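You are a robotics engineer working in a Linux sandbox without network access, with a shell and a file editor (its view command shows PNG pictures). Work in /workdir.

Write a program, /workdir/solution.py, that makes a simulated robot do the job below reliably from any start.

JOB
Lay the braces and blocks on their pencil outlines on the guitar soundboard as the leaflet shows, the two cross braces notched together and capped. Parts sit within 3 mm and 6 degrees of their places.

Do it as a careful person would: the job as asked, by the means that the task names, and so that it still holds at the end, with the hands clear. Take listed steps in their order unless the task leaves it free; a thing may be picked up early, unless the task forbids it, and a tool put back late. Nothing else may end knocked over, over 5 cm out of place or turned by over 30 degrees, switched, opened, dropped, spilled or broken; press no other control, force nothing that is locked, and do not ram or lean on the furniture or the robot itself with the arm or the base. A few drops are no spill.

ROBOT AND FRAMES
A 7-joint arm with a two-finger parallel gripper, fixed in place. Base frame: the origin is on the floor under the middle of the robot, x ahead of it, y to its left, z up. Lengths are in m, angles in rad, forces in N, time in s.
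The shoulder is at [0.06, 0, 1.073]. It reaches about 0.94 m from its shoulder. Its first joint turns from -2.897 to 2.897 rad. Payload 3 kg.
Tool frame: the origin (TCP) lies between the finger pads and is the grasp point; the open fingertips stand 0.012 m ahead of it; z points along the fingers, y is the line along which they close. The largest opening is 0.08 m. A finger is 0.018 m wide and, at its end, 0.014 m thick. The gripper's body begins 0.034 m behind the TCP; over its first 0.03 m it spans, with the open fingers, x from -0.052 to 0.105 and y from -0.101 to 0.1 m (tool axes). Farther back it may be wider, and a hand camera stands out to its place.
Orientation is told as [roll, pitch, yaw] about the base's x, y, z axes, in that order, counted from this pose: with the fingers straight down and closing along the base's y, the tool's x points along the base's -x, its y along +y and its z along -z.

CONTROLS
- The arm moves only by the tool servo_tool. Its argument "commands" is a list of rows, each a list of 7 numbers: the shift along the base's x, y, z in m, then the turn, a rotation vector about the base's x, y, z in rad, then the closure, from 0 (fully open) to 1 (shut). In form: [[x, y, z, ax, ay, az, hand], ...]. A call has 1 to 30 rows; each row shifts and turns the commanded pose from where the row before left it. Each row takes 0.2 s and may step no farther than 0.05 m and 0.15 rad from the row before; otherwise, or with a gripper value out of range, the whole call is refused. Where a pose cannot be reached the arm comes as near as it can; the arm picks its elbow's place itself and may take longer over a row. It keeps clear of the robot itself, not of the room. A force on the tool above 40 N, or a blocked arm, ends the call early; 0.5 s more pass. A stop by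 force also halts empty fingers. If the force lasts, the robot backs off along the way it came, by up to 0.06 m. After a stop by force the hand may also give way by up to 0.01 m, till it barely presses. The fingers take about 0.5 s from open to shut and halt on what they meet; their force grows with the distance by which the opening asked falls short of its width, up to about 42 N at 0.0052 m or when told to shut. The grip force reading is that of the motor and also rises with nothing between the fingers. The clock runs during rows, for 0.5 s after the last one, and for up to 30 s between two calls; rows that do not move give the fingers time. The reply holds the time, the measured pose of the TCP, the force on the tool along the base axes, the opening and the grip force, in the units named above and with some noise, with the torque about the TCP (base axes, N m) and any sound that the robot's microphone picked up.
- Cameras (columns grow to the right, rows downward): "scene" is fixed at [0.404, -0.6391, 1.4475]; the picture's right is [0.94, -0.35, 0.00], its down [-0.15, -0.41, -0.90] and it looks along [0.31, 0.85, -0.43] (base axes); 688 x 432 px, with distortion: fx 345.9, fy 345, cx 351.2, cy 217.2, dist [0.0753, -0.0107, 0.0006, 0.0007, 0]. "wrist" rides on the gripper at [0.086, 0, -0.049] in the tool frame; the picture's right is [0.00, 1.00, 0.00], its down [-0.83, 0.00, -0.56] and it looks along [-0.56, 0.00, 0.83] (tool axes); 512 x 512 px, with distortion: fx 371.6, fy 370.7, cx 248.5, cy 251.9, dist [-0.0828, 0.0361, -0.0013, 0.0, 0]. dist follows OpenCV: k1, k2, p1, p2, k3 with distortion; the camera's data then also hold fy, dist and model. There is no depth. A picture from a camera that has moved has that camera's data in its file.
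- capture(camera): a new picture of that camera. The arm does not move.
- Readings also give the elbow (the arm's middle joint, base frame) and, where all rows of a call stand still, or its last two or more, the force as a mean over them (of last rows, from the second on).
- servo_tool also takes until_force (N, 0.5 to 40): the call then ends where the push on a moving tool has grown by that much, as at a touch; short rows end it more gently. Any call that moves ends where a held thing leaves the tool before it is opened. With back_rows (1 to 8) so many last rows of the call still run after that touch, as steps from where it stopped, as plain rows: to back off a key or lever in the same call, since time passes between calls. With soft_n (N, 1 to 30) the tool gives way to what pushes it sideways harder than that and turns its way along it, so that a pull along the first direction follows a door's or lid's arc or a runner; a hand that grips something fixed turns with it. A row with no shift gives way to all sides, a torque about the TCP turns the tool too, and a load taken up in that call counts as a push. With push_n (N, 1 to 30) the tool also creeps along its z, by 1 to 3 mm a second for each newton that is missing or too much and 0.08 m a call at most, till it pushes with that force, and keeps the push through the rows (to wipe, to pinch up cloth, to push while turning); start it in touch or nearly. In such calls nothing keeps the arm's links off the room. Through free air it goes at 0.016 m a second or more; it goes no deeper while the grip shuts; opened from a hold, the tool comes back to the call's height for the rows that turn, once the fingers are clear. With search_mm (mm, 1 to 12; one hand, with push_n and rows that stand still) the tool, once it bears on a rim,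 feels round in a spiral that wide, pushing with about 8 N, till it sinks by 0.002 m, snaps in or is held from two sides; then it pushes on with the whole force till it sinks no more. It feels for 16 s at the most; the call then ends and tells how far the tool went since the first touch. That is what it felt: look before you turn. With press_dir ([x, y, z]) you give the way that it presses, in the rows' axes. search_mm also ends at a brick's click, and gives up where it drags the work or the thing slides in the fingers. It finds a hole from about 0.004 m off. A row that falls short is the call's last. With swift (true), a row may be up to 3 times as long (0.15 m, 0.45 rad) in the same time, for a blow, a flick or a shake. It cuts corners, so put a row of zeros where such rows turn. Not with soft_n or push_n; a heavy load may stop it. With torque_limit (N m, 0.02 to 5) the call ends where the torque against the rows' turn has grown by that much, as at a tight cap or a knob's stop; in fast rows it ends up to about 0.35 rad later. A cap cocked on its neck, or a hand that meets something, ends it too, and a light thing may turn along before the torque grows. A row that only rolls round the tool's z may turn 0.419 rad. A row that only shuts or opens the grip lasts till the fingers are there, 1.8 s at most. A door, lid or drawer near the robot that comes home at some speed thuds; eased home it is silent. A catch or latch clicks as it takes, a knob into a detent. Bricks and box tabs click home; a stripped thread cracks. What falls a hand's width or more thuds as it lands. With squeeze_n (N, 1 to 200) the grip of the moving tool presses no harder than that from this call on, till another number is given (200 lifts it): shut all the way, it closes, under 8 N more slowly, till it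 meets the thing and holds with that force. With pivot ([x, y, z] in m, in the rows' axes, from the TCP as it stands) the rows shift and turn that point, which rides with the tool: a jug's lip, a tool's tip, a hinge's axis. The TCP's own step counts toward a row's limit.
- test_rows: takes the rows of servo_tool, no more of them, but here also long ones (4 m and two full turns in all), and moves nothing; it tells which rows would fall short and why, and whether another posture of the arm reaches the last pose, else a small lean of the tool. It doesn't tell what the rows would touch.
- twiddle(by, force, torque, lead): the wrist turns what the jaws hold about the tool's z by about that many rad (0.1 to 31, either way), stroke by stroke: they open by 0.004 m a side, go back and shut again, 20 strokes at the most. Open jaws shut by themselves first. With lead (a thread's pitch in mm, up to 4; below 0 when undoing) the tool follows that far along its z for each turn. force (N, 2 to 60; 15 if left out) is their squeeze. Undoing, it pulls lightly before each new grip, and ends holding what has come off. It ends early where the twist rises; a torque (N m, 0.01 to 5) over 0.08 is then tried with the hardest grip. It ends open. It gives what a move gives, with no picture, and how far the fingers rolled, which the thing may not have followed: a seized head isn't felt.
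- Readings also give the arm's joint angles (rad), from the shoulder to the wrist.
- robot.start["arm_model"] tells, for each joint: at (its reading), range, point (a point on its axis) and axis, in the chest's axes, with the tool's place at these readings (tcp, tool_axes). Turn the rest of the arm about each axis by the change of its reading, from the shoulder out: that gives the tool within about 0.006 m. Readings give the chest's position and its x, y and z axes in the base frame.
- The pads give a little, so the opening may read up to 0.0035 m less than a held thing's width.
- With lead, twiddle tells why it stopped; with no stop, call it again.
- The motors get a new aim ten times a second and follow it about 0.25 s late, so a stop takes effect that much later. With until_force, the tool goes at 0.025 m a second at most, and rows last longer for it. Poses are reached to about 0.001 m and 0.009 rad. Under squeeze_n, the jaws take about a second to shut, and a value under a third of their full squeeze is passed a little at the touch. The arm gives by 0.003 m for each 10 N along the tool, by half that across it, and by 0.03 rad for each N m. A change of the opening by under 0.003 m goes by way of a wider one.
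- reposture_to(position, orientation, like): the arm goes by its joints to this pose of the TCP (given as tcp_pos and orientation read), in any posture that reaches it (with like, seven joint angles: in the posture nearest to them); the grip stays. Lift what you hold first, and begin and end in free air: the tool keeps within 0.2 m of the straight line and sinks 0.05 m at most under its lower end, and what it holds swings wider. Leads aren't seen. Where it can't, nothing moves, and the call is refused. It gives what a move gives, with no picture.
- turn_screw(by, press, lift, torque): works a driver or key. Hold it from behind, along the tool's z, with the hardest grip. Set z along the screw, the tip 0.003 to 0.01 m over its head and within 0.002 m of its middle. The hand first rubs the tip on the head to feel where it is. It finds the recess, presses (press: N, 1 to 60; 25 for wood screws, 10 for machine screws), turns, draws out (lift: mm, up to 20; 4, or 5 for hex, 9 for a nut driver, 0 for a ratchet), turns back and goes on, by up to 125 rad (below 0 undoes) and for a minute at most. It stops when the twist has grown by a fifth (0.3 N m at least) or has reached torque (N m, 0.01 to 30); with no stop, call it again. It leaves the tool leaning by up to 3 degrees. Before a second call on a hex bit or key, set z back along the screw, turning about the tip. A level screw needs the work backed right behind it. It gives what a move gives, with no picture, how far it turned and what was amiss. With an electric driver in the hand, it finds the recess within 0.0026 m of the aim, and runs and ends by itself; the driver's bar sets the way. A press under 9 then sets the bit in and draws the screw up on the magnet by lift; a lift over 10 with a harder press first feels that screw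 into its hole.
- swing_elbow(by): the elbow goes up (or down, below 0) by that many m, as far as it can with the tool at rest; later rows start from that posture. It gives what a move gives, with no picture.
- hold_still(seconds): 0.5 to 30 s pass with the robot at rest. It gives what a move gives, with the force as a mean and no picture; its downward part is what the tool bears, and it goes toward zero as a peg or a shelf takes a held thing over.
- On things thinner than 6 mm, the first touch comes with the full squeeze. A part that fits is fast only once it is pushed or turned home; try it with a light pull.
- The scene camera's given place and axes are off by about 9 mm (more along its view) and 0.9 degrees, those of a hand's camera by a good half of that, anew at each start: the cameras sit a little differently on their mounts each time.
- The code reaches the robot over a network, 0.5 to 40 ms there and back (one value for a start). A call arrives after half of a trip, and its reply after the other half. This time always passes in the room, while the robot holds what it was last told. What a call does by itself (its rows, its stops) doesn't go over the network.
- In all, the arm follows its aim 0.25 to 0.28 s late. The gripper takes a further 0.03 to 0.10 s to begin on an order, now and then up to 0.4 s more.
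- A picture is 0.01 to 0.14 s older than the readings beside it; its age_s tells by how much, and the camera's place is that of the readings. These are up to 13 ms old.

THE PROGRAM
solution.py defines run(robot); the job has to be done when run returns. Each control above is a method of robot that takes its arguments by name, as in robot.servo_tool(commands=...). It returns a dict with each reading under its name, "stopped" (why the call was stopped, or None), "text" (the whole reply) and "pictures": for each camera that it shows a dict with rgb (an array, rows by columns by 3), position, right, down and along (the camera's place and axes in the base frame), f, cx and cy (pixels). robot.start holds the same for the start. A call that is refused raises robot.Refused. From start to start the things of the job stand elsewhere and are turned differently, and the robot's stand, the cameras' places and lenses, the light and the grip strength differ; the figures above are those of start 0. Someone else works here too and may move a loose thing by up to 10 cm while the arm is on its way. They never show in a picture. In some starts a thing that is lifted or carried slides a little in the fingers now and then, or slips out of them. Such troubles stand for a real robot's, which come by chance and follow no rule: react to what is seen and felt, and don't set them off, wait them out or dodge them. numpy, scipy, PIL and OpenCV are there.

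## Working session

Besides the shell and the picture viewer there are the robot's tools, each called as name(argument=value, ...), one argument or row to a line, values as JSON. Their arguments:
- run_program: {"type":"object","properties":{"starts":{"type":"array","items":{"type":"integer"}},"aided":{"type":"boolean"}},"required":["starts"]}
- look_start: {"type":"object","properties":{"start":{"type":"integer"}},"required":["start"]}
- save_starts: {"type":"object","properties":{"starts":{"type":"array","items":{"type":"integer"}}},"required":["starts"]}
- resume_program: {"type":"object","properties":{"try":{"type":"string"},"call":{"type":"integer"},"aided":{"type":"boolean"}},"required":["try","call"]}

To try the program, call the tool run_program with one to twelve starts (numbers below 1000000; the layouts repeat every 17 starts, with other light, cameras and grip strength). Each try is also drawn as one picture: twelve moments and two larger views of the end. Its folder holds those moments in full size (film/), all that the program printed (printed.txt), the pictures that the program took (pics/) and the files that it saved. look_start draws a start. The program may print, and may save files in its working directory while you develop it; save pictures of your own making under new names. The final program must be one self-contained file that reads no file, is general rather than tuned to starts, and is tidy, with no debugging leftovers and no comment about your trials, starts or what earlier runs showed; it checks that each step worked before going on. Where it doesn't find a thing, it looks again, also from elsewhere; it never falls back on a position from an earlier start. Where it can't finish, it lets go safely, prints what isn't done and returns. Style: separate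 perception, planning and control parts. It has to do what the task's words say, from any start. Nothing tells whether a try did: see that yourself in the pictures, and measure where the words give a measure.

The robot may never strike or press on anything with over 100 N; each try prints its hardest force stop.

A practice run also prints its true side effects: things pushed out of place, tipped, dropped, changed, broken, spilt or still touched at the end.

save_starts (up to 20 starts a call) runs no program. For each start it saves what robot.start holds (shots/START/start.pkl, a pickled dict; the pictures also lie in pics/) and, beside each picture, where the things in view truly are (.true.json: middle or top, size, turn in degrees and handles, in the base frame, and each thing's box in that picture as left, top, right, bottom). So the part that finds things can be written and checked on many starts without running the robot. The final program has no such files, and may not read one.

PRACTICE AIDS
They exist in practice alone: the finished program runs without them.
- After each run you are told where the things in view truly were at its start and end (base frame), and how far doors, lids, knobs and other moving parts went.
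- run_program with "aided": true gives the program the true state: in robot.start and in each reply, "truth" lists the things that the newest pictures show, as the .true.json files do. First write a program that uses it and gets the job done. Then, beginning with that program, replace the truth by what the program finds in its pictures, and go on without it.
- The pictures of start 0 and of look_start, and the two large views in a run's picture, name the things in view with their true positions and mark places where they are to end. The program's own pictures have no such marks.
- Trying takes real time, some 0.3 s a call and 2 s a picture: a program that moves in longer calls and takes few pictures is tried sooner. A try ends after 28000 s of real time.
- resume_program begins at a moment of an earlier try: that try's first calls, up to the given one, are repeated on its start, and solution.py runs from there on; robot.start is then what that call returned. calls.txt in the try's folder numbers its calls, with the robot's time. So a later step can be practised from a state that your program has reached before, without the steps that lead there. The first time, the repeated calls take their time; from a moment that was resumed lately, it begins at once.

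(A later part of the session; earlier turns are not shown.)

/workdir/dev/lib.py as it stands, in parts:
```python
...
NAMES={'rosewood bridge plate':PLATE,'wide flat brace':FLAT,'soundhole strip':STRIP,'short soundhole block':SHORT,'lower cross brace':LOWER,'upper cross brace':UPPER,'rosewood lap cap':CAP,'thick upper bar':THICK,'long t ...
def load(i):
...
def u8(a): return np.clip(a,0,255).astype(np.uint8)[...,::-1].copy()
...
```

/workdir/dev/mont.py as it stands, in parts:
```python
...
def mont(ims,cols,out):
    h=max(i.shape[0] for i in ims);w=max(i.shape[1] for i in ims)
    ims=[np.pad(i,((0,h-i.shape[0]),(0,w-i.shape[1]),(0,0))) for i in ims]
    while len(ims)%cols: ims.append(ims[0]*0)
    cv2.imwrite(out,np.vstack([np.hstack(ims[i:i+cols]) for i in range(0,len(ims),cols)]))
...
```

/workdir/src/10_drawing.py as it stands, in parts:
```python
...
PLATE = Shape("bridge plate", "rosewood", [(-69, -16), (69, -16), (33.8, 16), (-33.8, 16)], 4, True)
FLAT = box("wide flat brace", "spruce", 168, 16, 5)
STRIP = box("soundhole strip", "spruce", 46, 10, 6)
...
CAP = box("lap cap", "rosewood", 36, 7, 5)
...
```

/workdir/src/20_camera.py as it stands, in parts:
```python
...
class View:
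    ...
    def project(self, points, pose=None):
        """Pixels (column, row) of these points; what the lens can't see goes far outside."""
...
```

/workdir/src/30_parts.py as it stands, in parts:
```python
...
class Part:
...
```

```bash
cd /workdir && cat src/50_reach.py src/55_room.py
```

```text
# ======================================================================================
# Planning: what the arm reaches, and where to look from
# ======================================================================================

def azimuth(point):
    return np.arctan2(point[1] - SHOULDER[1], point[0] - SHOULDER[0])


def heading_and_lean(tool):
    """The tool's turn about the vertical, as the wrist unwinds it, and its lean after that."""
    axes = tool @ FINGERS_DOWN
    middle = azimuth(tool[:3, 3]) + np.pi / 4
    heading = middle + wrap(np.arctan2(axes[1, 0] - axes[0, 1], axes[0, 0] + axes[1, 1]) - middle)
    return heading, rotation_vector(turn(z=-heading) @ axes)


def tool_pose(position, heading, lean=(0, 0, 0)):
    return shift(*position) @ turn(z=heading) @ turn(*lean) @ FINGERS_DOWN


def between(start, end, step=0.045, angle=0.13):
    """Tool poses on the straight way from start (left out) to end."""
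    (first, lean_first), (last, lean_last) = heading_and_lean(start), heading_and_lean(end)
    swing = np.hypot(last - first, np.linalg.norm(lean_last - lean_first))
    count = int(np.ceil(max(np.linalg.norm(end[:3, 3] - start[:3, 3]) / step, swing / angle, 1e-6)))
    return [tool_pose(start[:3, 3] + t * (end[:3, 3] - start[:3, 3]), first + t * (last - first),
                      lean_first + t * (lean_last - lean_first))
            for t in np.arange(1, count + 1) / count]


class Kinematics:
    """The arm's joints for a tool pose, in its plain posture: elbow up and forearm untwisted."""

    LOW = np.array([-2.6, -1.5, -0.1, 0.62, -1.5, 0.2, -3.55])
    HIGH = np.array([2.6, 1.6, 0.1, 2.98, 1.5, 2.8, 2.0])

    def __init__(self, start):
        model, chest = start["arm_model"], np.array(start["chest position"])
        self.zero, self.axes = np.array(model["at"]), unit(np.array(model["axis"]))
        self.points = chest + model["point"]
        self.tool = frame(chest + model["tcp"], np.array(model["tool_axes"]).T)

    def forward(self, joints):
        moved, axes, points = np.eye(4), [], []
        for axis, point, change in zip(self.axes, self.points, joints - self.zero):
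            axes.append(moved[:3, :3] @ axis)
            points.append(apply(moved, point))
            spin = cv2.Rodrigues(axis * change)[0]
            moved = moved @ frame(point - spin @ point, spin)
        tool, axes = moved @ self.tool, np.array(axes)
        return tool, np.c_[np.cross(axes, tool[:3, 3] - points), axes].T

    def solve(self, tool):
        """The joint angles, or None where the plain posture doesn't get there."""
        if not 0.15 < np.linalg.norm(tool[:3, 3] - 0.207 * tool[:3, 2] - SHOULDER) < 0.81:
            return None
        bearing = azimuth(tool[:3, 3])
        joints = np.array([bearing, 0.4, 0, 1.8, 0, 1.0, bearing - heading_and_lean(tool)[0]])
        free = [0, 1, 3, 4, 5, 6]
        for _ in range(14):
            reached, slopes = self.forward(joints)
            gap = np.r_[tool[:3, 3] - reached[:3, 3], rotation_vector(tool @ inverse(reached))]
            if np.abs(gap).max() < 0.002:
                return joints
            slopes = slopes[:, free]
            step = np.linalg.solve(slopes.T @ slopes + 1e-4 * np.eye(6), slopes.T @ gap)
            joints[free] += step * min(1, 0.6 / np.abs(step).max())
            joints = np.clip(joints, self.LOW, self.HIGH)
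        return None

    def reaches(self, *tools):
        return all(self.solve(tool) is not None for tool in tools)


def viewpoints(eye, target, heading):
    """Tool poses that put the camera at eye, aimed at target; the handiest first."""
    axis = unit(np.asarray(target) - eye)
    right = unit(np.cross(axis, (0.8, 0.6, 0.0)) if abs(axis[2]) > 0.9 else np.cross(axis, UP))
    camera = frame(eye, np.array([right, np.cross(axis, right), axis]).T)
    tools = [camera @ turn(z=roll) @ inverse(CAMERA_SEAT) for roll in np.arange(0, 2 * np.pi, np.pi / 8)]
    costs = [abs(turned - heading) + 2 * np.linalg.norm(lean) for turned, lean in map(heading_and_lean, tools)]
    return [tools[i] for i in np.argsort(costs) if tools[i][2, 2] < -0.6]


def aimed_at(target, distance, heading, pitch):
    """The tool pose whose camera sees target from this distance."""
    tool = tool_pose((0, 0, 0), heading, (0, pitch, 0))
    return shift(*(target - apply(tool @ CAMERA_SEAT, (0, 0, distance)))) @ tool


# ======================================================================================
# Planning: clearances, routes and grasps
# ======================================================================================

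def box_points(x_range, y_range, z_range, spacing):
    """Points on the surface of a box."""
    ticks = [np.linspace(low, high, int(abs(high - low) / spacing) + 2) for low, high in (x_range, y_range, z_range)]
    points = np.stack(np.meshgrid(*ticks, indexing="ij"), axis=-1)
    outer = np.ones(points.shape[:3], bool)
    outer[1:-1, 1:-1, 1:-1] = False
    return points[outer]


@functools.cache
def finger_points(shut, opening):
    """The room (tool frame) that the fingers need between two openings."""
    tip = box_points((-0.0095, 0.0095), (shut / 2 + 0.001, opening / 2 + 0.0155), (-0.010, FINGERTIP), 0.003)
    root = box_points((-0.013, 0.013), (shut / 2 + 0.001, opening / 2 + 0.028), (-0.034, -0.012), 0.005)
    return np.vstack([tip, root, tip * (1, -1, 1), root * (1, -1, 1)])


HAND_BODY = np.vstack([box_points((-0.056, 0.109), (-0.105, 0.105), (-0.07, -0.034), 0.006),
                       box_points((-0.06, 0.06), (-0.06, 0.06), (-0.26, -0.07), 0.015)])


class Room:
    """A height map of the bench with the parts on it."""

    def __init__(self, bench, parts):
        self.bench, self.heights = bench, bench.ground.copy()
        self.to_board = inverse(bench.board)
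        for part in parts:
            local = apply(self.to_board @ part.pose, part.shape.skin(0.7 * MM))
            np.maximum.at(self.heights, self.cells(local), local[:, 2])

    def cells(self, local):
        grid = self.bench.grid
        return tuple(np.clip(np.round((local[:, :2] - grid.origin) / grid.cell).astype(int),
                             0, np.array(grid.shape) - 1).T)

    def gap(self, pose, points):
        """How far the points, given in this pose's frame, can sink before one of them touches."""
        local = apply(self.to_board @ pose, points)
        return (local[:, 2] - self.heights[self.cells(local)]).min()

    def admits(self, tool, shut, opening):
        return self.gap(tool, finger_points(shut, opening)) > 0.7 * MM and self.gap(tool, HAND_BODY) > 3 * MM


def plan_route(arm, room, start, goal, points, margin):
    """Tool poses from start to goal: up, across and down, as low as the margin allows.

    points (tool frame) are all that moves with the tool.  None if no route is in reach.
    """
    first, last = heading_and_lean(start), heading_and_lean(goal)
    middle = apply(room.bench.board, (-0.02, 0, start[2, 3] - room.bench.board[2, 3]))
    detours = [[], [tool_pose(goal[:3, 3], *first)], [tool_pose(start[:3, 3], *last)],
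               [tool_pose(middle, *first), tool_pose(middle, *last)],
               [tool_pose(middle, first[0]), tool_pose(middle, last[0])]]
    routes = []
    for number, detour in enumerate(detours):
        stops = [start, *detour, goal]
        swept = [start] + [p for a, b in zip(stops, stops[1:]) for p in between(a, b, 0.012, 0.06)]
        height = max([p[2, 3] + margin - gap for p in swept if (gap := room.gap(p, points)) < margin], default=0)
        route = [shift(z=max(0, height - p[2, 3])) @ p for p in stops]
        routes.append((max(height, min(start[2, 3], goal[2, 3])) + 0.01 * number, route))
    for _, route in sorted(routes, key=lambda option: option[0]):
        if arm.reaches(*(p for a, b in zip(route, route[1:]) for p in between(a, b, 0.08, 0.35))):
            return route + [goal]
    return None


@dataclass
class Grasp:
    """How the tool holds a part, and where the part then goes."""
    hold: np.ndarray        # the tool's pose in the part's frame
    goal: np.ndarray        # the part's pose when it is laid down
    width: float
    opening: float


RELEASE_GAP = 0.005


def holds(shape):
    """The ways to hold an upright part, the best first: (hold, width), shallower and shallower."""
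    length, width, height = shape.size
    tall = height > 0.03
    tips = (np.array([0.034, 0.038, 0.042, 0.046, 0.05]) if tall
            else np.arange(max(1.0 * MM, 0.2 * height - 0.5 * MM), height - 2.4 * MM, 1.2 * MM))
    leans = np.arange(-75, 76, 5) if tall else (0, -10, 10, -20, 20, -30)
    options = []
    for quarter in range(4):
        lengthwise = quarter % 2 == 1
        if lengthwise and length > 0.06:
            continue
        span = width if lengthwise else length
        offsets = [0] if tall else [u for u in np.arange(-0.09, 0.091, 0.01) if abs(u) < 0.3 * span + 0.001]
        for offset, lean in itertools.product(offsets, leans):
            cost = abs(lean) / 10 + abs(offset) / 0.015 + lengthwise * (0.5 if tall else 3)
            axes = turn(z=quarter * np.pi / 2) @ shift(offset)
            options.append((cost, length if lengthwise else width,
                            [axes @ shift(z=tip + FINGERTIP) @ turn(y=np.radians(lean)) @ FINGERS_DOWN
                             if tall else
                             axes @ shift(z=tip + 0.0095 * abs(np.sin(np.radians(lean)))) @ turn(y=np.radians(lean))
                             @ shift(z=FINGERTIP) @ FINGERS_DOWN for tip in tips]))
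    return sorted(options, key=lambda option: option[0])


def plan_grasp(arm, room, part, goal):
    """The best grasp that fits the part both where it lies and at its goal, or None.

    The room must not hold the part itself.
    """
    shape, best, least = part.shape, None, np.inf
    twins = [twin for twin in shape.twins if (part.pose @ twin)[2, 2] > -0.3]
    for cost, width, depths in holds(shape):
        if cost >= least:
            break
        for twin, spare in itertools.product(twins, (0.012, 0.007)):
            opening = min(width + spare, FULL_OPENING)
            for depth, hold in enumerate(depths):
                pick, place = part.pose @ twin @ hold, goal @ hold
                if pick[2, 2] > -0.2 or abs(pick[2, 1]) > 0.45:
                    break
                if room.admits(pick, width, opening) and room.admits(place, width, width + RELEASE_GAP):
                    total = (cost + 0.1 * depth + (spare < 0.01) + 3 * (1 + pick[2, 2]) + 2 * abs(pick[2, 1])
                             + 0.1 * sum(abs(heading_and_lean(t)[0] - azimuth(t[:3, 3]) - 0.6) for t in (pick, place)))
                    if total < least and arm.reaches(pick, shift(z=0.06) @ pick, place, shift(z=0.05) @ place):
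                        best, least = Grasp(twin @ hold, goal @ inverse(twin), width, opening), total
                    break
    return best


def plan_view(arm, room, start, eye, target, points):
    """A route to a tool pose whose camera is at eye, or near it, and aimed at target."""
    outward = unit((eye - SHOULDER) * (1, 1, 0))
    for out, up in sorted(itertools.product(np.arange(-0.3, 0.16, 0.03), (0, 0.04, 0.08)), key=lambda o: np.hypot(*o)):
        for tool in viewpoints(eye + out * outward + up * UP, target, heading_and_lean(start)[0]):
            if room.gap(tool, points) > 0.025 and arm.reaches(tool):
                route = plan_route(arm, room, start, tool, points, 0.025)
                if route:
                    return route
    return None
```

```bash
cd /workdir && cat src/60_control.py src/70_job.py dev/t_rec.py dev/t_collect.py dev/lib.py dev/det.py dev/cl.py dev/build.sh
```

```text
# ======================================================================================
# Control: the arm and the hand
# ======================================================================================

class Trouble(Exception):
    """A step didn't go as planned."""


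class Arm:
    """Moves the tool through poses, and keeps the last readings."""

    def __init__(self, robot):
        self.robot, self.kinematics = robot, Kinematics(robot.start)
        self.reading = robot.start
        self.aim = self.pose
        self.closure = 1 - self.opening / FULL_OPENING if self.opening < FULL_OPENING else 0.0

    @property
    def pose(self):
        axes = Rotation.from_euler("xyz", self.reading["orientation"]).as_matrix()
        return frame(self.reading["tcp_pos"], axes) @ FINGERS_DOWN

    @property
    def opening(self):
        return self.reading["width"]

    def follow(self, poses, step=0.045, rests=1, **options):
        """Go through the poses on straight lines; tells why it was stopped, if it was."""
        path = [self.aim]
        for pose in poses:
            if np.abs(pose - path[-1]).max() > 1e-6:
                path += between(path[-1], pose, step)
        path += [path[-1]] * rests
        for first in range(0, len(path) - 1, 30):
            leg = path[first:first + 31]
            rows = [[*(b[:3, 3] - a[:3, 3]), *rotation_vector(b @ inverse(a)), self.closure] for a, b in zip(leg, leg[1:])]
            self.reading = self.robot.servo_tool(commands=np.array(rows).tolist(), **options)
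            self.aim = leg[-1]
            if self.reading["stopped"]:
                self.aim = self.pose
                return self.reading["stopped"]
        return None

    def go(self, poses, **options):
        stopped = self.follow(poses, **options)
        if stopped:
            raise Trouble(f"the arm was stopped: {stopped}")

    def error(self, goal):
        """The shift and the turn that are left to the goal."""
        return goal[:3, 3] - self.pose[:3, 3], rotation_vector(goal @ inverse(self.pose))

    def settle(self, goal, within, turned=0.012, tries=6):
        """The joints stick a little, so nudge the aim till the tool rests near enough."""
        for _ in range(tries):
            gap, spin = self.error(goal)
            if np.abs(gap).max() < within and np.abs(spin).max() < turned:
                return True
            share = 0.3 if np.linalg.norm(gap) < 0.003 else 0.8
            self.go([frame(self.aim[:3, 3] + share * gap, (turn(*share * spin) @ self.aim)[:3, :3])])
        return False

    def open_to(self, opening):
        self.closure = float(np.clip(1 - opening / FULL_OPENING, 0, 1))
        self.go([], rests=2)

    def shut(self, squeeze=200):
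        self.closure = 1.0
        self.go([], rests=3, squeeze_n=squeeze)

    def feel_down(self, depth, force):
        """Sink slowly till something bears on the tool; tells whether something did."""
        return self.follow([shift(z=-depth) @ self.aim], step=0.0008, rests=0, until_force=force) is not None

    def untwist(self):
        """Bring the arm back to its plain posture if its elbow has wandered."""
        joints = self.kinematics.solve(self.pose)
        if joints is not None and abs(self.reading["joint angles"][2]) > 0.9:
            try:
                self.reading = self.robot.reposture_to(position=self.reading["tcp_pos"], like=joints.tolist(),
                                                       orientation=self.reading["orientation"])
                self.aim = self.pose
            except self.robot.Refused:
                pass

    def picture(self):
        return View(self.robot.capture(camera="wrist")["pictures"]["wrist"], self.pose, self.opening)


# ======================================================================================
# The job
# ======================================================================================

class Job:
    def __init__(self, robot):
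        self.robot, self.arm = robot, Arm(robot)
        self.kinematics = self.arm.kinematics
        self.parts = []

    # ---- looking ----

    def find_board(self):
        arm = self.arm
        _, board = find_soundboard(View(self.robot.start["pictures"]["scene"]), shift(SHOULDER[0], 0, USUAL_HEIGHT), 0.85)
        bearing = azimuth(board[:3, 3])
        arm.go([shift(z=max(0, 1.08 - arm.pose[2, 3])) @ arm.pose, aimed_at(board[:3, 3], 0.38, bearing, 0.45)])
        views = [arm.picture()]
        _, board = find_soundboard(views[0], board, 0.12)
        for distance, heading, pitch in [(0.26, -1.5, 0), (0.22, -0.6, 0.45), (0.22, 0.3, 0), (0.26, 1.5, 0),
                                         (0.30, 2.9, 0.1), (0.24, 1.2, 0.5)]:
            arm.go([aimed_at(board[:3, 3], distance, bearing + heading, pitch)])
            views.append(arm.picture())
        self.calibration = Calibration(views, board)
        self.board = self.calibration.board
        self.bench = Bench(self.board)

    def picture(self):
        return self.calibration.correct(self.arm.picture())

    def hand(self):
        return np.vstack([HAND_BODY, finger_points(0, round(self.arm.opening, 2) + 0.005)])

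    def look(self, eye, target):
        route = plan_view(self.kinematics, Room(self.bench, self.parts), self.arm.aim, eye, target, self.hand())
        if route is None:
            return []
        self.arm.go(route)
        if self.arm.pose[2, 3] > self.board[2, 3] + 0.18:
            self.arm.untwist()
        return [self.picture()]

    def survey(self):
        self.arm.open_to(FULL_OPENING)
        views = []
        for row, x in enumerate((0.13, -0.02, -0.17)):
            for y in np.linspace(-0.55, 0.55, 6)[::1 - 2 * (row % 2)]:
                views += self.look(apply(self.board, (x, 0.93 * y, 0.34)), apply(self.board, (1.15 * x + 0.03, y, 0)))
        self.bench = Bench(self.board, views)
        self.parts = find_parts(views, self.bench, [shape for shape, _ in PLACES], [])
        for part in self.parts:
            self.bench.add_riser(part)

    def others(self, part):
        return [other for other in self.parts if other is not part]

    def close_views(self, part):
        distance = max(0.16, 0.85 * part.shape.size[0]) + part.shape.size[2]
        views = []
        for bearing in (1.9, -1.25, 0.3):
            eye = apply(part.level @ turn(z=bearing), distance * np.array([0.57, 0, 0.82]))
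            views += self.look(eye, part.middle)
        return views
import pickle,time
LOG=[];TAG=['cal']
_pic=Arm.picture
def _picture(self):
    r=self.robot.capture(camera='wrist'); p=dict(r['pictures']['wrist'])
    LOG.append(dict(tag=TAG[0],pic=p,tool=self.pose,opening=self.opening,truth=r.get('truth'),joints=self.reading['joint angles'],aim=self.aim))
    return View(p,self.pose,self.opening)
Arm.picture=_picture
np.set_printoptions(suppress=True,linewidth=170,precision=3)
def run(robot):
    job=Job(robot)
    try:
        job.find_board(); TAG[0]='survey'; job.survey()
        print(len(job.parts),'parts')
        for n,p in enumerate(job.parts):
            if p.shape is FINGER and n%3: continue
            TAG[0]=f'close{n}'; job.close_views(p)
    finally:
        print('max err',max(np.linalg.norm(l['aim'][:3,3]-l['tool'][:3,3]) for l in LOG),'j3',max(abs(l['joints'][2]) for l in LOG))
        pickle.dump(dict(log=LOG,board=job.board,truth=robot.start.get('truth'),parts=[(p.shape.name,p.pose) for p in job.parts]),open('rec.pkl','wb'))
import sys,pickle,glob,time,os,json
sys.path.insert(0,'/workdir/dev')
from mont import mont
for _f in sorted(glob.glob('/workdir/src/*.py')): exec(compile(open(_f).read(),_f,'exec'))
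np.set_printoptions(suppress=True,linewidth=170,precision=3)
NAMES={'rosewood bridge plate':PLATE,'wide flat brace':FLAT,'soundhole strip':STRIP,'short soundhole block':SHORT,'lower cross brace':LOWER,'upper cross brace':UPPER,'rosewood lap cap':CAP,'thick upper bar':THICK,'long tone bar':TONE,'neck block':NECK,'tail block':TAIL,'finger brace':FINGER}
def load(i):
    r=pickle.load(open(f'/workdir/rec/{i}.pkl','rb'))
    views=[View(l['pic'],l['tool'],l['opening']) for l in r['log']]
    tags=[l['tag'] for l in r['log']]
    cal=Calibration([v for v,t in zip(views,tags) if t=='cal'],r['board'])
    for v in views: cal.correct(v)
    truth=[]
    for l in [r]+r['log']:
        for t in l['truth'] or []:
            if t['name'] in NAMES and not any(t['name']==u['name'] and np.allclose(t['centre'],u['centre'],atol=0.003) for u in truth): truth.append(t)
    return cal,views,tags,truth
def tpose(t):
    s=NAMES[t['name']]; yaw=t['yaw']+(90 if s in(PLATE,NECK,TAIL) else 0)
    return shift(*t['centre'])@turn(z=np.radians(yaw))@shift(*-s.middle)
def u8(a): return np.clip(a,0,255).astype(np.uint8)[...,::-1].copy()
def draw(part,view,size=330,others=(),marks=None,gain=1.3):
    px=view.project(part.corners); c=(px.max(0)+px.min(0))/2; h=min(np.ptp(px,axis=0).max()/2+14,256); c=np.clip(c,h,512-h); k=size/(2*h)
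    M=np.array([[k,0,(h-c[0])*k],[0,k,(h-c[1])*k]])
    im=cv2.warpAffine(u8(view.rgb*gain),M,(size,size),flags=cv2.INTER_CUBIC)
    pts,pix,out,ol,room=visible_edges(part,view,others,0.002)
    for p,o in zip(pix,ol): cv2.circle(im,tuple(np.round((M@[*p,1])*16).astype(int)),10,(255,255,0) if o else (255,0,255),-1,cv2.LINE_AA,4)
    return im
exec(open('dev/lib.py').read())
def report(parts,truth,verbose=False):
    used=set()
    for t in truth:
        s=NAMES[t['name']]; c=np.array(t['centre'])
        if not parts: print('   MISSING',t['name']); continue
        p=min(parts,key=lambda p:np.linalg.norm(p.middle-c)); d=(p.middle-c)*1e3; used.add(p)
        tilt=np.degrees(np.arccos(np.clip(p.pose[2,2],-1,1)))
        yaw=np.degrees(np.arctan2(p.pose[1,0],p.pose[0,0]))-t['yaw']-(90 if s in(PLATE,NECK,TAIL) else 0)
        per=360 if s in(LOWER,UPPER,PLATE) else 180; yaw=(yaw+per/2)%per-per/2
        bad=p.shape is not s or np.abs(d).max()>2.5 or abs(tilt-t['tilt'])>4 or abs(yaw)>4 or p.fit<.7
        if bad or verbose: print('  ','BAD' if bad else '   ',t['name'],'->',p.shape.name,d.round(1),'tilt',round(tilt,1),t['tilt'],'yaw',round(yaw,1),'fit %.2f seen %.1f'%(p.fit,p.seen))
    for p in parts:
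        if p not in used: print('   extra',p.shape.name,p.middle,'fit %.2f'%p.fit)
if __name__=='__main__':
  for i in map(int,sys.argv[2:]):
    cal,views,tags,truth=load(i); t=time.time()
    b=Bench(cal.board,[v for v,t in zip(views,tags) if t=="survey"]); t1=time.time()
    parts=find_parts([v for v,t in zip(views,tags) if t=="survey"],b,[s for s,_ in PLACES],[])
    print(i,len(parts),'t %.1f %.1f'%(t1-t,time.time()-t1),[(m[:2,3].round(3),np.degrees(rotation_vector(m))[2].round(1)) for m in b.mats])
    report(parts,truth,sys.argv[1]=='v')
exec(open('dev/lib.py').read())
SH={s.name:s for s in NAMES.values()}
for i in map(int,sys.argv[1:]):
    cal,views,tags,truth=load(i); r=pickle.load(open(f'rec/{i}.pkl','rb'))
    parts=[Part(SH[n],p) for n,p in r['parts']]; ims=[]
    for n,p in enumerate(parts):
        vs=[v for v,t in zip(views,tags) if t==f'close{n}']
        if not vs: continue
        o=[q for q in parts if q is not p]; sl=FREE if p.shape.wood=='mahogany' else NO_ROLL
        a=fit_part(p,vs,o,sl,(10,6,4)); b=fit_part(a,vs,o,sl,(3,2,1.5),True)
        t=min(truth,key=lambda t:np.linalg.norm(t['centre']-p.middle))
        rest=b.pose.copy(); 
        sing=[apply(inverse(b.level),fit_part(b,[v],o,RESTING,(2,1.5),True).middle)[:2]*1e3 for v in vs]
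        res=np.concatenate([measure_edges(b,v,o,2,True)[1] for v in vs])
        print(i,'%-22s'%p.shape.name,'low z plain %.1f sharp %.1f'%tuple((x.corners[:,2].min()-cal.board[2,3])*1e3 for x in(a,b)),'tilt %.1f/%d'%(np.degrees(np.arccos(min(1,b.pose[2,2]))),t['tilt']),((b.middle-t['centre'])*1e3).round(1),'fit %.2f %.2f'%(a.fit,b.fit),'single',np.round(sing,2).ravel(),'res %.2f %.2f nan %.2f'%(np.nanmedian(res),np.nanmedian(np.abs(res)),np.isnan(res).mean()))
        if p.shape in(CAP,STRIP,UPPER,LOWER,NECK,FINGER): ims+=[draw(b,v,others=o) for v in vs]
    mont(ims[:24],6,'v/a.png')
#!/bin/bash
cd /workdir; cat src/*.py "$@" > solution.py; python3 -m py_compile solution.py
```

```bash
cd /workdir && cat tab.txt | head -330 | cut -c1-140 | head -60; ls runs | tail -8; ls shots; ls start0/pics
```

```text
== 0 [0.5204, -0.0559, 0.9852] [0.0, 0.0, 0.0] [-0.0001, 0.0, 1.0731] [ 0.404  -0.6391  1.4475] (432, 688, 3) (512, 512, 3) 371.6 [-0.0877  
   rosewood bridge plate    [0.371, 0.586, 0.762] [0.032, 0.138, 0.004] -46.0 0 [0.76, 0.764]
   wide flat brace          [0.329, 0.609, 0.762] [0.168, 0.016, 0.005] 44.0 0 [0.76, 0.765]
   soundhole strip          [0.233, 0.518, 0.763] [0.046, 0.01, 0.006] 44.0 0 [0.76, 0.766]
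   soundhole strip          [0.183, 0.47, 0.763] [0.046, 0.01, 0.006] 44.0 0 [0.76, 0.766]
   short soundhole block    [0.21, 0.464, 0.756] [0.024, 0.007, 0.009] 50.0 0 [0.752, 0.761]
   lower cross brace        [0.128, 0.643, 0.756] [0.3, 0.007, 0.015] 6.0 5 [0.74, 0.772]
   upper cross brace        [0.244, 0.597, 0.759] [0.3, 0.007, 0.015] 44.0 0 [0.752, 0.767]
   rosewood lap cap         [0.274, 0.493, 0.762] [0.036, 0.007, 0.005] 44.0 0 [0.76, 0.765]
   thick upper bar          [0.866, -0.012, 0.756] [0.194, 0.01, 0.016] 127.0 5 [0.74, 0.771]
   long tone bar            [0.804, 0.104, 0.758] [0.204, 0.006, 0.012] 45.0 0 [0.752, 0.764]
   long tone bar            [0.88, 0.231, 0.755] [0.204, 0.006, 0.012] -138.0 5 [0.74, 0.77]
   neck block               [0.75, -0.105, 0.768] [0.028, 0.052, 0.056] -172.0 0 [0.74, 0.796]
   tail block               [0.602, -0.028, 0.768] [0.016, 0.056, 0.056] 28.0 0 [0.74, 0.796]
   finger brace             [0.782, 0.218, 0.757] [0.05, 0.006, 0.01] 45.0 0 [0.752, 0.762]
   finger brace             [0.725, 0.161, 0.757] [0.05, 0.006, 0.01] 45.0 0 [0.752, 0.762]
   finger brace             [0.669, 0.105, 0.757] [0.05, 0.006, 0.01] 45.0 0 [0.752, 0.762]
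== 1 [0.4344, 0.2164, 1.0793] [0.0, 0.0, 0.0] [0.0, 0.0001, 1.0731] [0.0598 0.6437 1.2879] (432, 688, 3) (512, 512, 3) 371.6 [-0.0873  0.000
   rosewood bridge plate    [0.572, 0.207, 0.762] [0.032, 0.138, 0.004] -90.0 0 [0.76, 0.764]
   wide flat brace          [0.557, 0.253, 0.762] [0.168, 0.016, 0.005] 0.0 0 [0.76, 0.765]
   soundhole strip          [0.425, 0.253, 0.763] [0.046, 0.01, 0.006] 0.0 0 [0.76, 0.766]
   soundhole strip          [0.355, 0.253, 0.763] [0.046, 0.01, 0.006] 0.0 0 [0.76, 0.766]
   short soundhole block    [0.301, -0.049, 0.744] [0.024, 0.007, 0.009] -129.0 0 [0.74, 0.749]
   lower cross brace        [0.508, 0.403, 0.748] [0.3, 0.007, 0.015] -179.0 0 [0.74, 0.755]
   upper cross brace        [0.605, 0.35, 0.759] [0.3, 0.007, 0.015] -11.0 0 [0.752, 0.767]
   rosewood lap cap         [0.437, 0.207, 0.762] [0.036, 0.007, 0.005] 0.0 0 [0.76, 0.765]
   thick upper bar          [0.542, -0.487, 0.76] [0.194, 0.01, 0.016] 0.0 0 [0.752, 0.768]
   long tone bar            [0.542, -0.445, 0.758] [0.204, 0.006, 0.012] 0.0 0 [0.752, 0.764]
   long tone bar            [0.309, -0.209, 0.746] [0.204, 0.006, 0.012] 90.0 0 [0.74, 0.752]
   neck block               [0.35, -0.458, 0.78] [0.028, 0.052, 0.056] 89.0 0 [0.752, 0.808]
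   tail block               [0.703, -0.386, 0.768] [0.016, 0.056, 0.056] -65.0 0 [0.74, 0.796]
   finger brace             [0.607, -0.349, 0.757] [0.05, 0.006, 0.01] 0.0 0 [0.752, 0.762]
   finger brace             [0.527, -0.349, 0.757] [0.05, 0.006, 0.01] 0.0 0 [0.752, 0.762]
   finger brace             [0.447, -0.349, 0.757] [0.05, 0.006, 0.01] 0.0 0 [0.752, 0.762]
== 2 [0.4076, 0.0185, 1.0866] [0.0, 0.0, 0.0] [0.0002, -0.0002, 1.0729] [0.3966 0.4962 1.4413] (432, 688, 3) (512, 512, 3) 371.6 [-8.70e-02 
   rosewood bridge plate    [0.333, 0.623, 0.762] [0.032, 0.138, 0.004] -45.0 0 [0.76, 0.764]
   wide flat brace          [0.29, 0.645, 0.762] [0.168, 0.016, 0.005] 45.0 0 [0.76, 0.765]
   soundhole strip          [0.196, 0.553, 0.763] [0.046, 0.01, 0.006] 45.0 0 [0.76, 0.766]
   soundhole strip          [0.146, 0.504, 0.763] [0.046, 0.01, 0.006] 45.0 0 [0.76, 0.766]
   short soundhole block    [0.216, 0.658, 0.756] [0.024, 0.007, 0.009] -74.0 0 [0.752, 0.761]
   lower cross brace        [0.174, 0.663, 0.759] [0.3, 0.007, 0.015] 45.0 0 [0.752, 0.767]
   upper cross brace        [0.2, 0.749, 0.747] [0.3, 0.007, 0.015] -137.0 0 [0.74, 0.755]
   rosewood lap cap         [0.237, 0.528, 0.762] [0.036, 0.007, 0.005] 45.0 0 [0.76, 0.765]
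   thick upper bar          [0.798, 0.11, 0.76] [0.194, 0.01, 0.016] 45.0 0 [0.752, 0.768]
   long tone bar            [0.769, 0.139, 0.758] [0.204, 0.006, 0.012] 45.0 0 [0.752, 0.764]
   long tone bar            [0.739, 0.169, 0.758] [0.204, 0.006, 0.012] 45.0 0 [0.752, 0.764]
   neck block               [0.699, 0.0, 0.78] [0.028, 0.052, 0.056] -166.0 0 [0.752, 0.808]
   tail block               [0.647, 0.062, 0.78] [0.016, 0.056, 0.056] -87.0 0 [0.752, 0.808]
   finger brace             [0.747, 0.253, 0.757] [0.05, 0.006, 0.01] 45.0 0 [0.752, 0.762]
   finger brace             [0.69, 0.197, 0.757] [0.05, 0.006, 0.01] 45.0 0 [0.752, 0.762]
   finger brace             [0.634, 0.14, 0.757] [0.05, 0.006, 0.01] 45.0 0 [0.752, 0.762]
== 3 [0.2919, 0.4455, 0.9955] [0.0, 0.0, 0.0] [0.0002, 0.0001, 1.073] [0.398  0.6466 1.2809] (432, 688, 3) (512, 512, 3) 371.6 [-0.0873 -0.0
   rosewood bridge plate    [0.258, 0.622, 0.762] [0.032, 0.138, 0.004] -45.0 0 [0.76, 0.764]
   wide flat brace          [0.215, 0.643, 0.762] [0.168, 0.016, 0.005] 45.0 0 [0.76, 0.765]
   soundhole strip          [0.122, 0.55, 0.763] [0.046, 0.01, 0.006] 45.0 0 [0.76, 0.766]
   soundhole strip          [0.072, 0.501, 0.763] [0.046, 0.01, 0.006] 45.0 0 [0.76, 0.766]
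   short soundhole block    [0.088, 0.448, 0.756] [0.024, 0.007, 0.009] 3.0 0 [0.752, 0.761]
   lower cross brace        [0.101, 0.686, 0.759] [0.3, 0.007, 0.015] 44.0 0 [0.752, 0.767]
   upper cross brace        [0.024, 0.689, 0.747] [0.3, 0.007, 0.015] 49.0 0 [0.74, 0.755]
   rosewood lap cap         [0.163, 0.526, 0.762] [0.036, 0.007, 0.005] 45.0 0 [0.76, 0.765]
008_start9
009_start4
010_start17
010_start21
010_start23
010_start24
010_start28
010_start32
0
1
10
11
12
13
14
15
16
2
3
4
5
6
7
8
9
000_scene.json
000_scene.png
000_wrist.json
000_wrist.png
```

```bash
cd /workdir && (python3 dev/det.py n 17 21 23 > /tmp/a.txt 2>&1 & python3 dev/det.py n 24 28 32 > /tmp/b.txt 2>&1; wait); cat /tmp/a.txt /tmp/b.txt
```

```text
17 17 t 1.8 22.3 [(array([0.008, 0.334]), np.float64(178.7)), (array([ 0.004, -0.352]), np.float64(180.0))]
   BAD soundhole strip -> soundhole strip [-0.1  0.9  0.9] tilt 0.5 0 yaw 0.5 fit 0.59 seen 4.3
   BAD rosewood lap cap -> lap cap [-0.9  0.5  3.3] tilt 0.0 0 yaw 0.1 fit 0.76 seen 4.5
   BAD short soundhole block -> short soundhole block [-0.5  1.6  1.8] tilt 90.0 0 yaw 1.0 fit 0.73 seen 5.4
21 17 t 1.7 29.9 [(array([0.01 , 0.338]), np.float64(2.2)), (array([ 0.002, -0.353]), np.float64(180.0))]
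   BAD soundhole strip -> soundhole strip [ 0.3  0.2 -0.5] tilt 3.5 0 yaw 1.6 fit 0.69 seen 3.9
   BAD neck block -> neck block [-0.8 -0.6  0.5] tilt 0.7 0 yaw -0.1 fit 0.69 seen 6.1
   BAD short soundhole block -> short soundhole block [-2.   0.4 -1.2] tilt 15.1 180 yaw -5.4 fit 0.64 seen 4.0
23 17 t 2.5 59.3 [(array([0.002, 0.352]), np.float64(173.0)), (array([ 0.002, -0.352]), np.float64(180.0))]
   BAD short soundhole block -> lap cap [134.  173.5  18.9] tilt 0.0 0 yaw -52.6 fit 0.78 seen 7.0
   BAD upper cross brace -> upper cross brace [ 0.1 -0.2  2.8] tilt 0.3 0 yaw -0.3 fit 0.84 seen 5.0
   BAD long tone bar -> long tone bar [0.9 0.2 2.5] tilt 176.5 0 yaw 0.3 fit 0.78 seen 4.7
   BAD tail block -> tail block [-0.9  0.4  0.3] tilt 101.1 102 yaw -38.3 fit 0.95 seen 6.8
   extra finger brace [ 0.367 -0.299  0.758] fit 0.88
   extra short soundhole block [ 0.63  -0.395  0.757] fit 0.69
24 17 t 1.9 29.1 [(array([ 0.002, -0.352]), np.float64(180.0)), (array([0.002, 0.338]), np.float64(180.0))]
   BAD soundhole strip -> soundhole strip [0.1 0.5 0.4] tilt 2.4 0 yaw -0.7 fit 0.66 seen 3.7
   BAD short soundhole block -> short soundhole block [ 0.2  0.6 -0.6] tilt 1.2 0 yaw 3.1 fit 0.68 seen 5.1
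   BAD rosewood lap cap -> lap cap [0.1 0.1 1.3] tilt 6.2 0 yaw -0.1 fit 0.78 seen 4.4
28 17 t 1.7 27.0 [(array([-0.016,  0.343]), np.float64(177.4)), (array([ 0.003, -0.352]), np.float64(180.0))]
   BAD lower cross brace -> lower cross brace [-0.7 -0.5  0. ] tilt 3.4 9 yaw 0.4 fit 0.80 seen 5.0
   BAD rosewood lap cap -> lap cap [0.3 0.9 2. ] tilt 6.4 0 yaw -0.1 fit 0.85 seen 3.2
   extra finger brace [0.541 0.119 0.758] fit 0.92
32 16 t 3.5 63.1 [(array([ 0.002, -0.352]), np.float64(180.0)), (array([0.023, 0.33 ]), np.float64(180.0))]
   BAD short soundhole block -> short soundhole block [-0.5 -0.6  3.2] tilt 2.9 0 yaw -0.9 fit 0.65 seen 4.3
   BAD tail block -> finger brace [-87.   46.5 -23.5] tilt 0.1 0 yaw 2.1 fit 0.89 seen 4.5
```

View /workdir/start0/pics/000_scene.png

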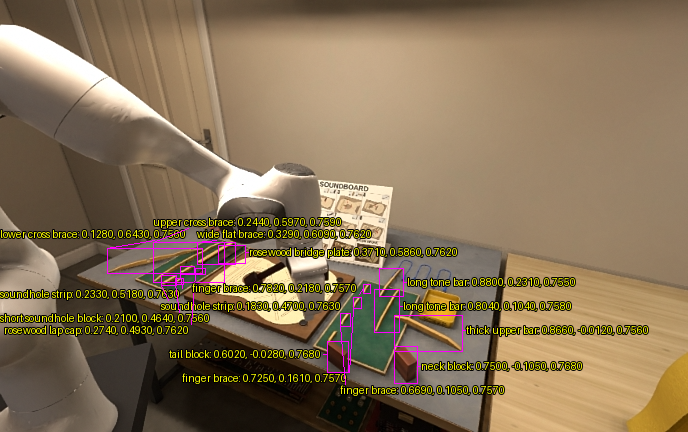

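```bash
cd /workdir && cat dev/mont.py && cat > dev/ri.py <<'E'
exec(open('dev/lib.py').read())
SH={s.name:s for s in NAMES.values()}
ims=[]
for i in map(int,sys.argv[1:]):
    cal,views,tags,truth=load(i); r=pickle.load(open(f'rec/{i}.pkl','rb'))
    parts=[Part(SH[n],p) for n,p in r['parts']]
    for n,p in enumerate(parts):
        if p.shape in (CAP,STRIP,FLAT,PLATE):
            t=min(truth,key=lambda t:np.linalg.norm(t['centre']-p.middle))
            vs=[v for v,tg in zip(views,tags) if tg==f'close{n}']
            for v in vs[:2]:
                px=v.project(p.corners); c=(px.max(0)+px.min(0))/2; h=min(np.ptp(px,axis=0).max()/2+24,256); c=np.clip(c,h,512-h); k=400/(2*h)
                M=np.array([[k,0,(h-c[0])*k],[0,k,(h-c[1])*k]])
                ims.append(cv2.warpAffine(u8(255*(v.rgb/255)**0.6),M,(400,400),flags=cv2.INTER_CUBIC))
mont(ims[:12],4,'v/a.png')
E
python3 dev/ri.py 21
```

```text
import sys,pickle,cv2,numpy as np
def mont(ims,cols,out):
    h=max(i.shape[0] for i in ims);w=max(i.shape[1] for i in ims)
    ims=[np.pad(i,((0,h-i.shape[0]),(0,w-i.shape[1]),(0,0))) for i in ims]
    while len(ims)%cols: ims.append(ims[0]*0)
    cv2.imwrite(out,np.vstack([np.hstack(ims[i:i+cols]) for i in range(0,len(ims),cols)]))
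if __name__=='__main__':
    out,cols,sc=sys.argv[1],int(sys.argv[2]),float(sys.argv[3]);ims=[]
    for f in sys.argv[4:]:
        if f.endswith('.pkl'): im=pickle.load(open(f,'rb'))['pictures']['wrist']['rgb'][::-1,::-1,::-1]
        else: im=cv2.imread(f)
        ims.append(cv2.resize(im,None,fx=sc,fy=sc,interpolation=cv2.INTER_CUBIC if sc>1 else cv2.INTER_AREA))
    mont(ims,cols,out)
```

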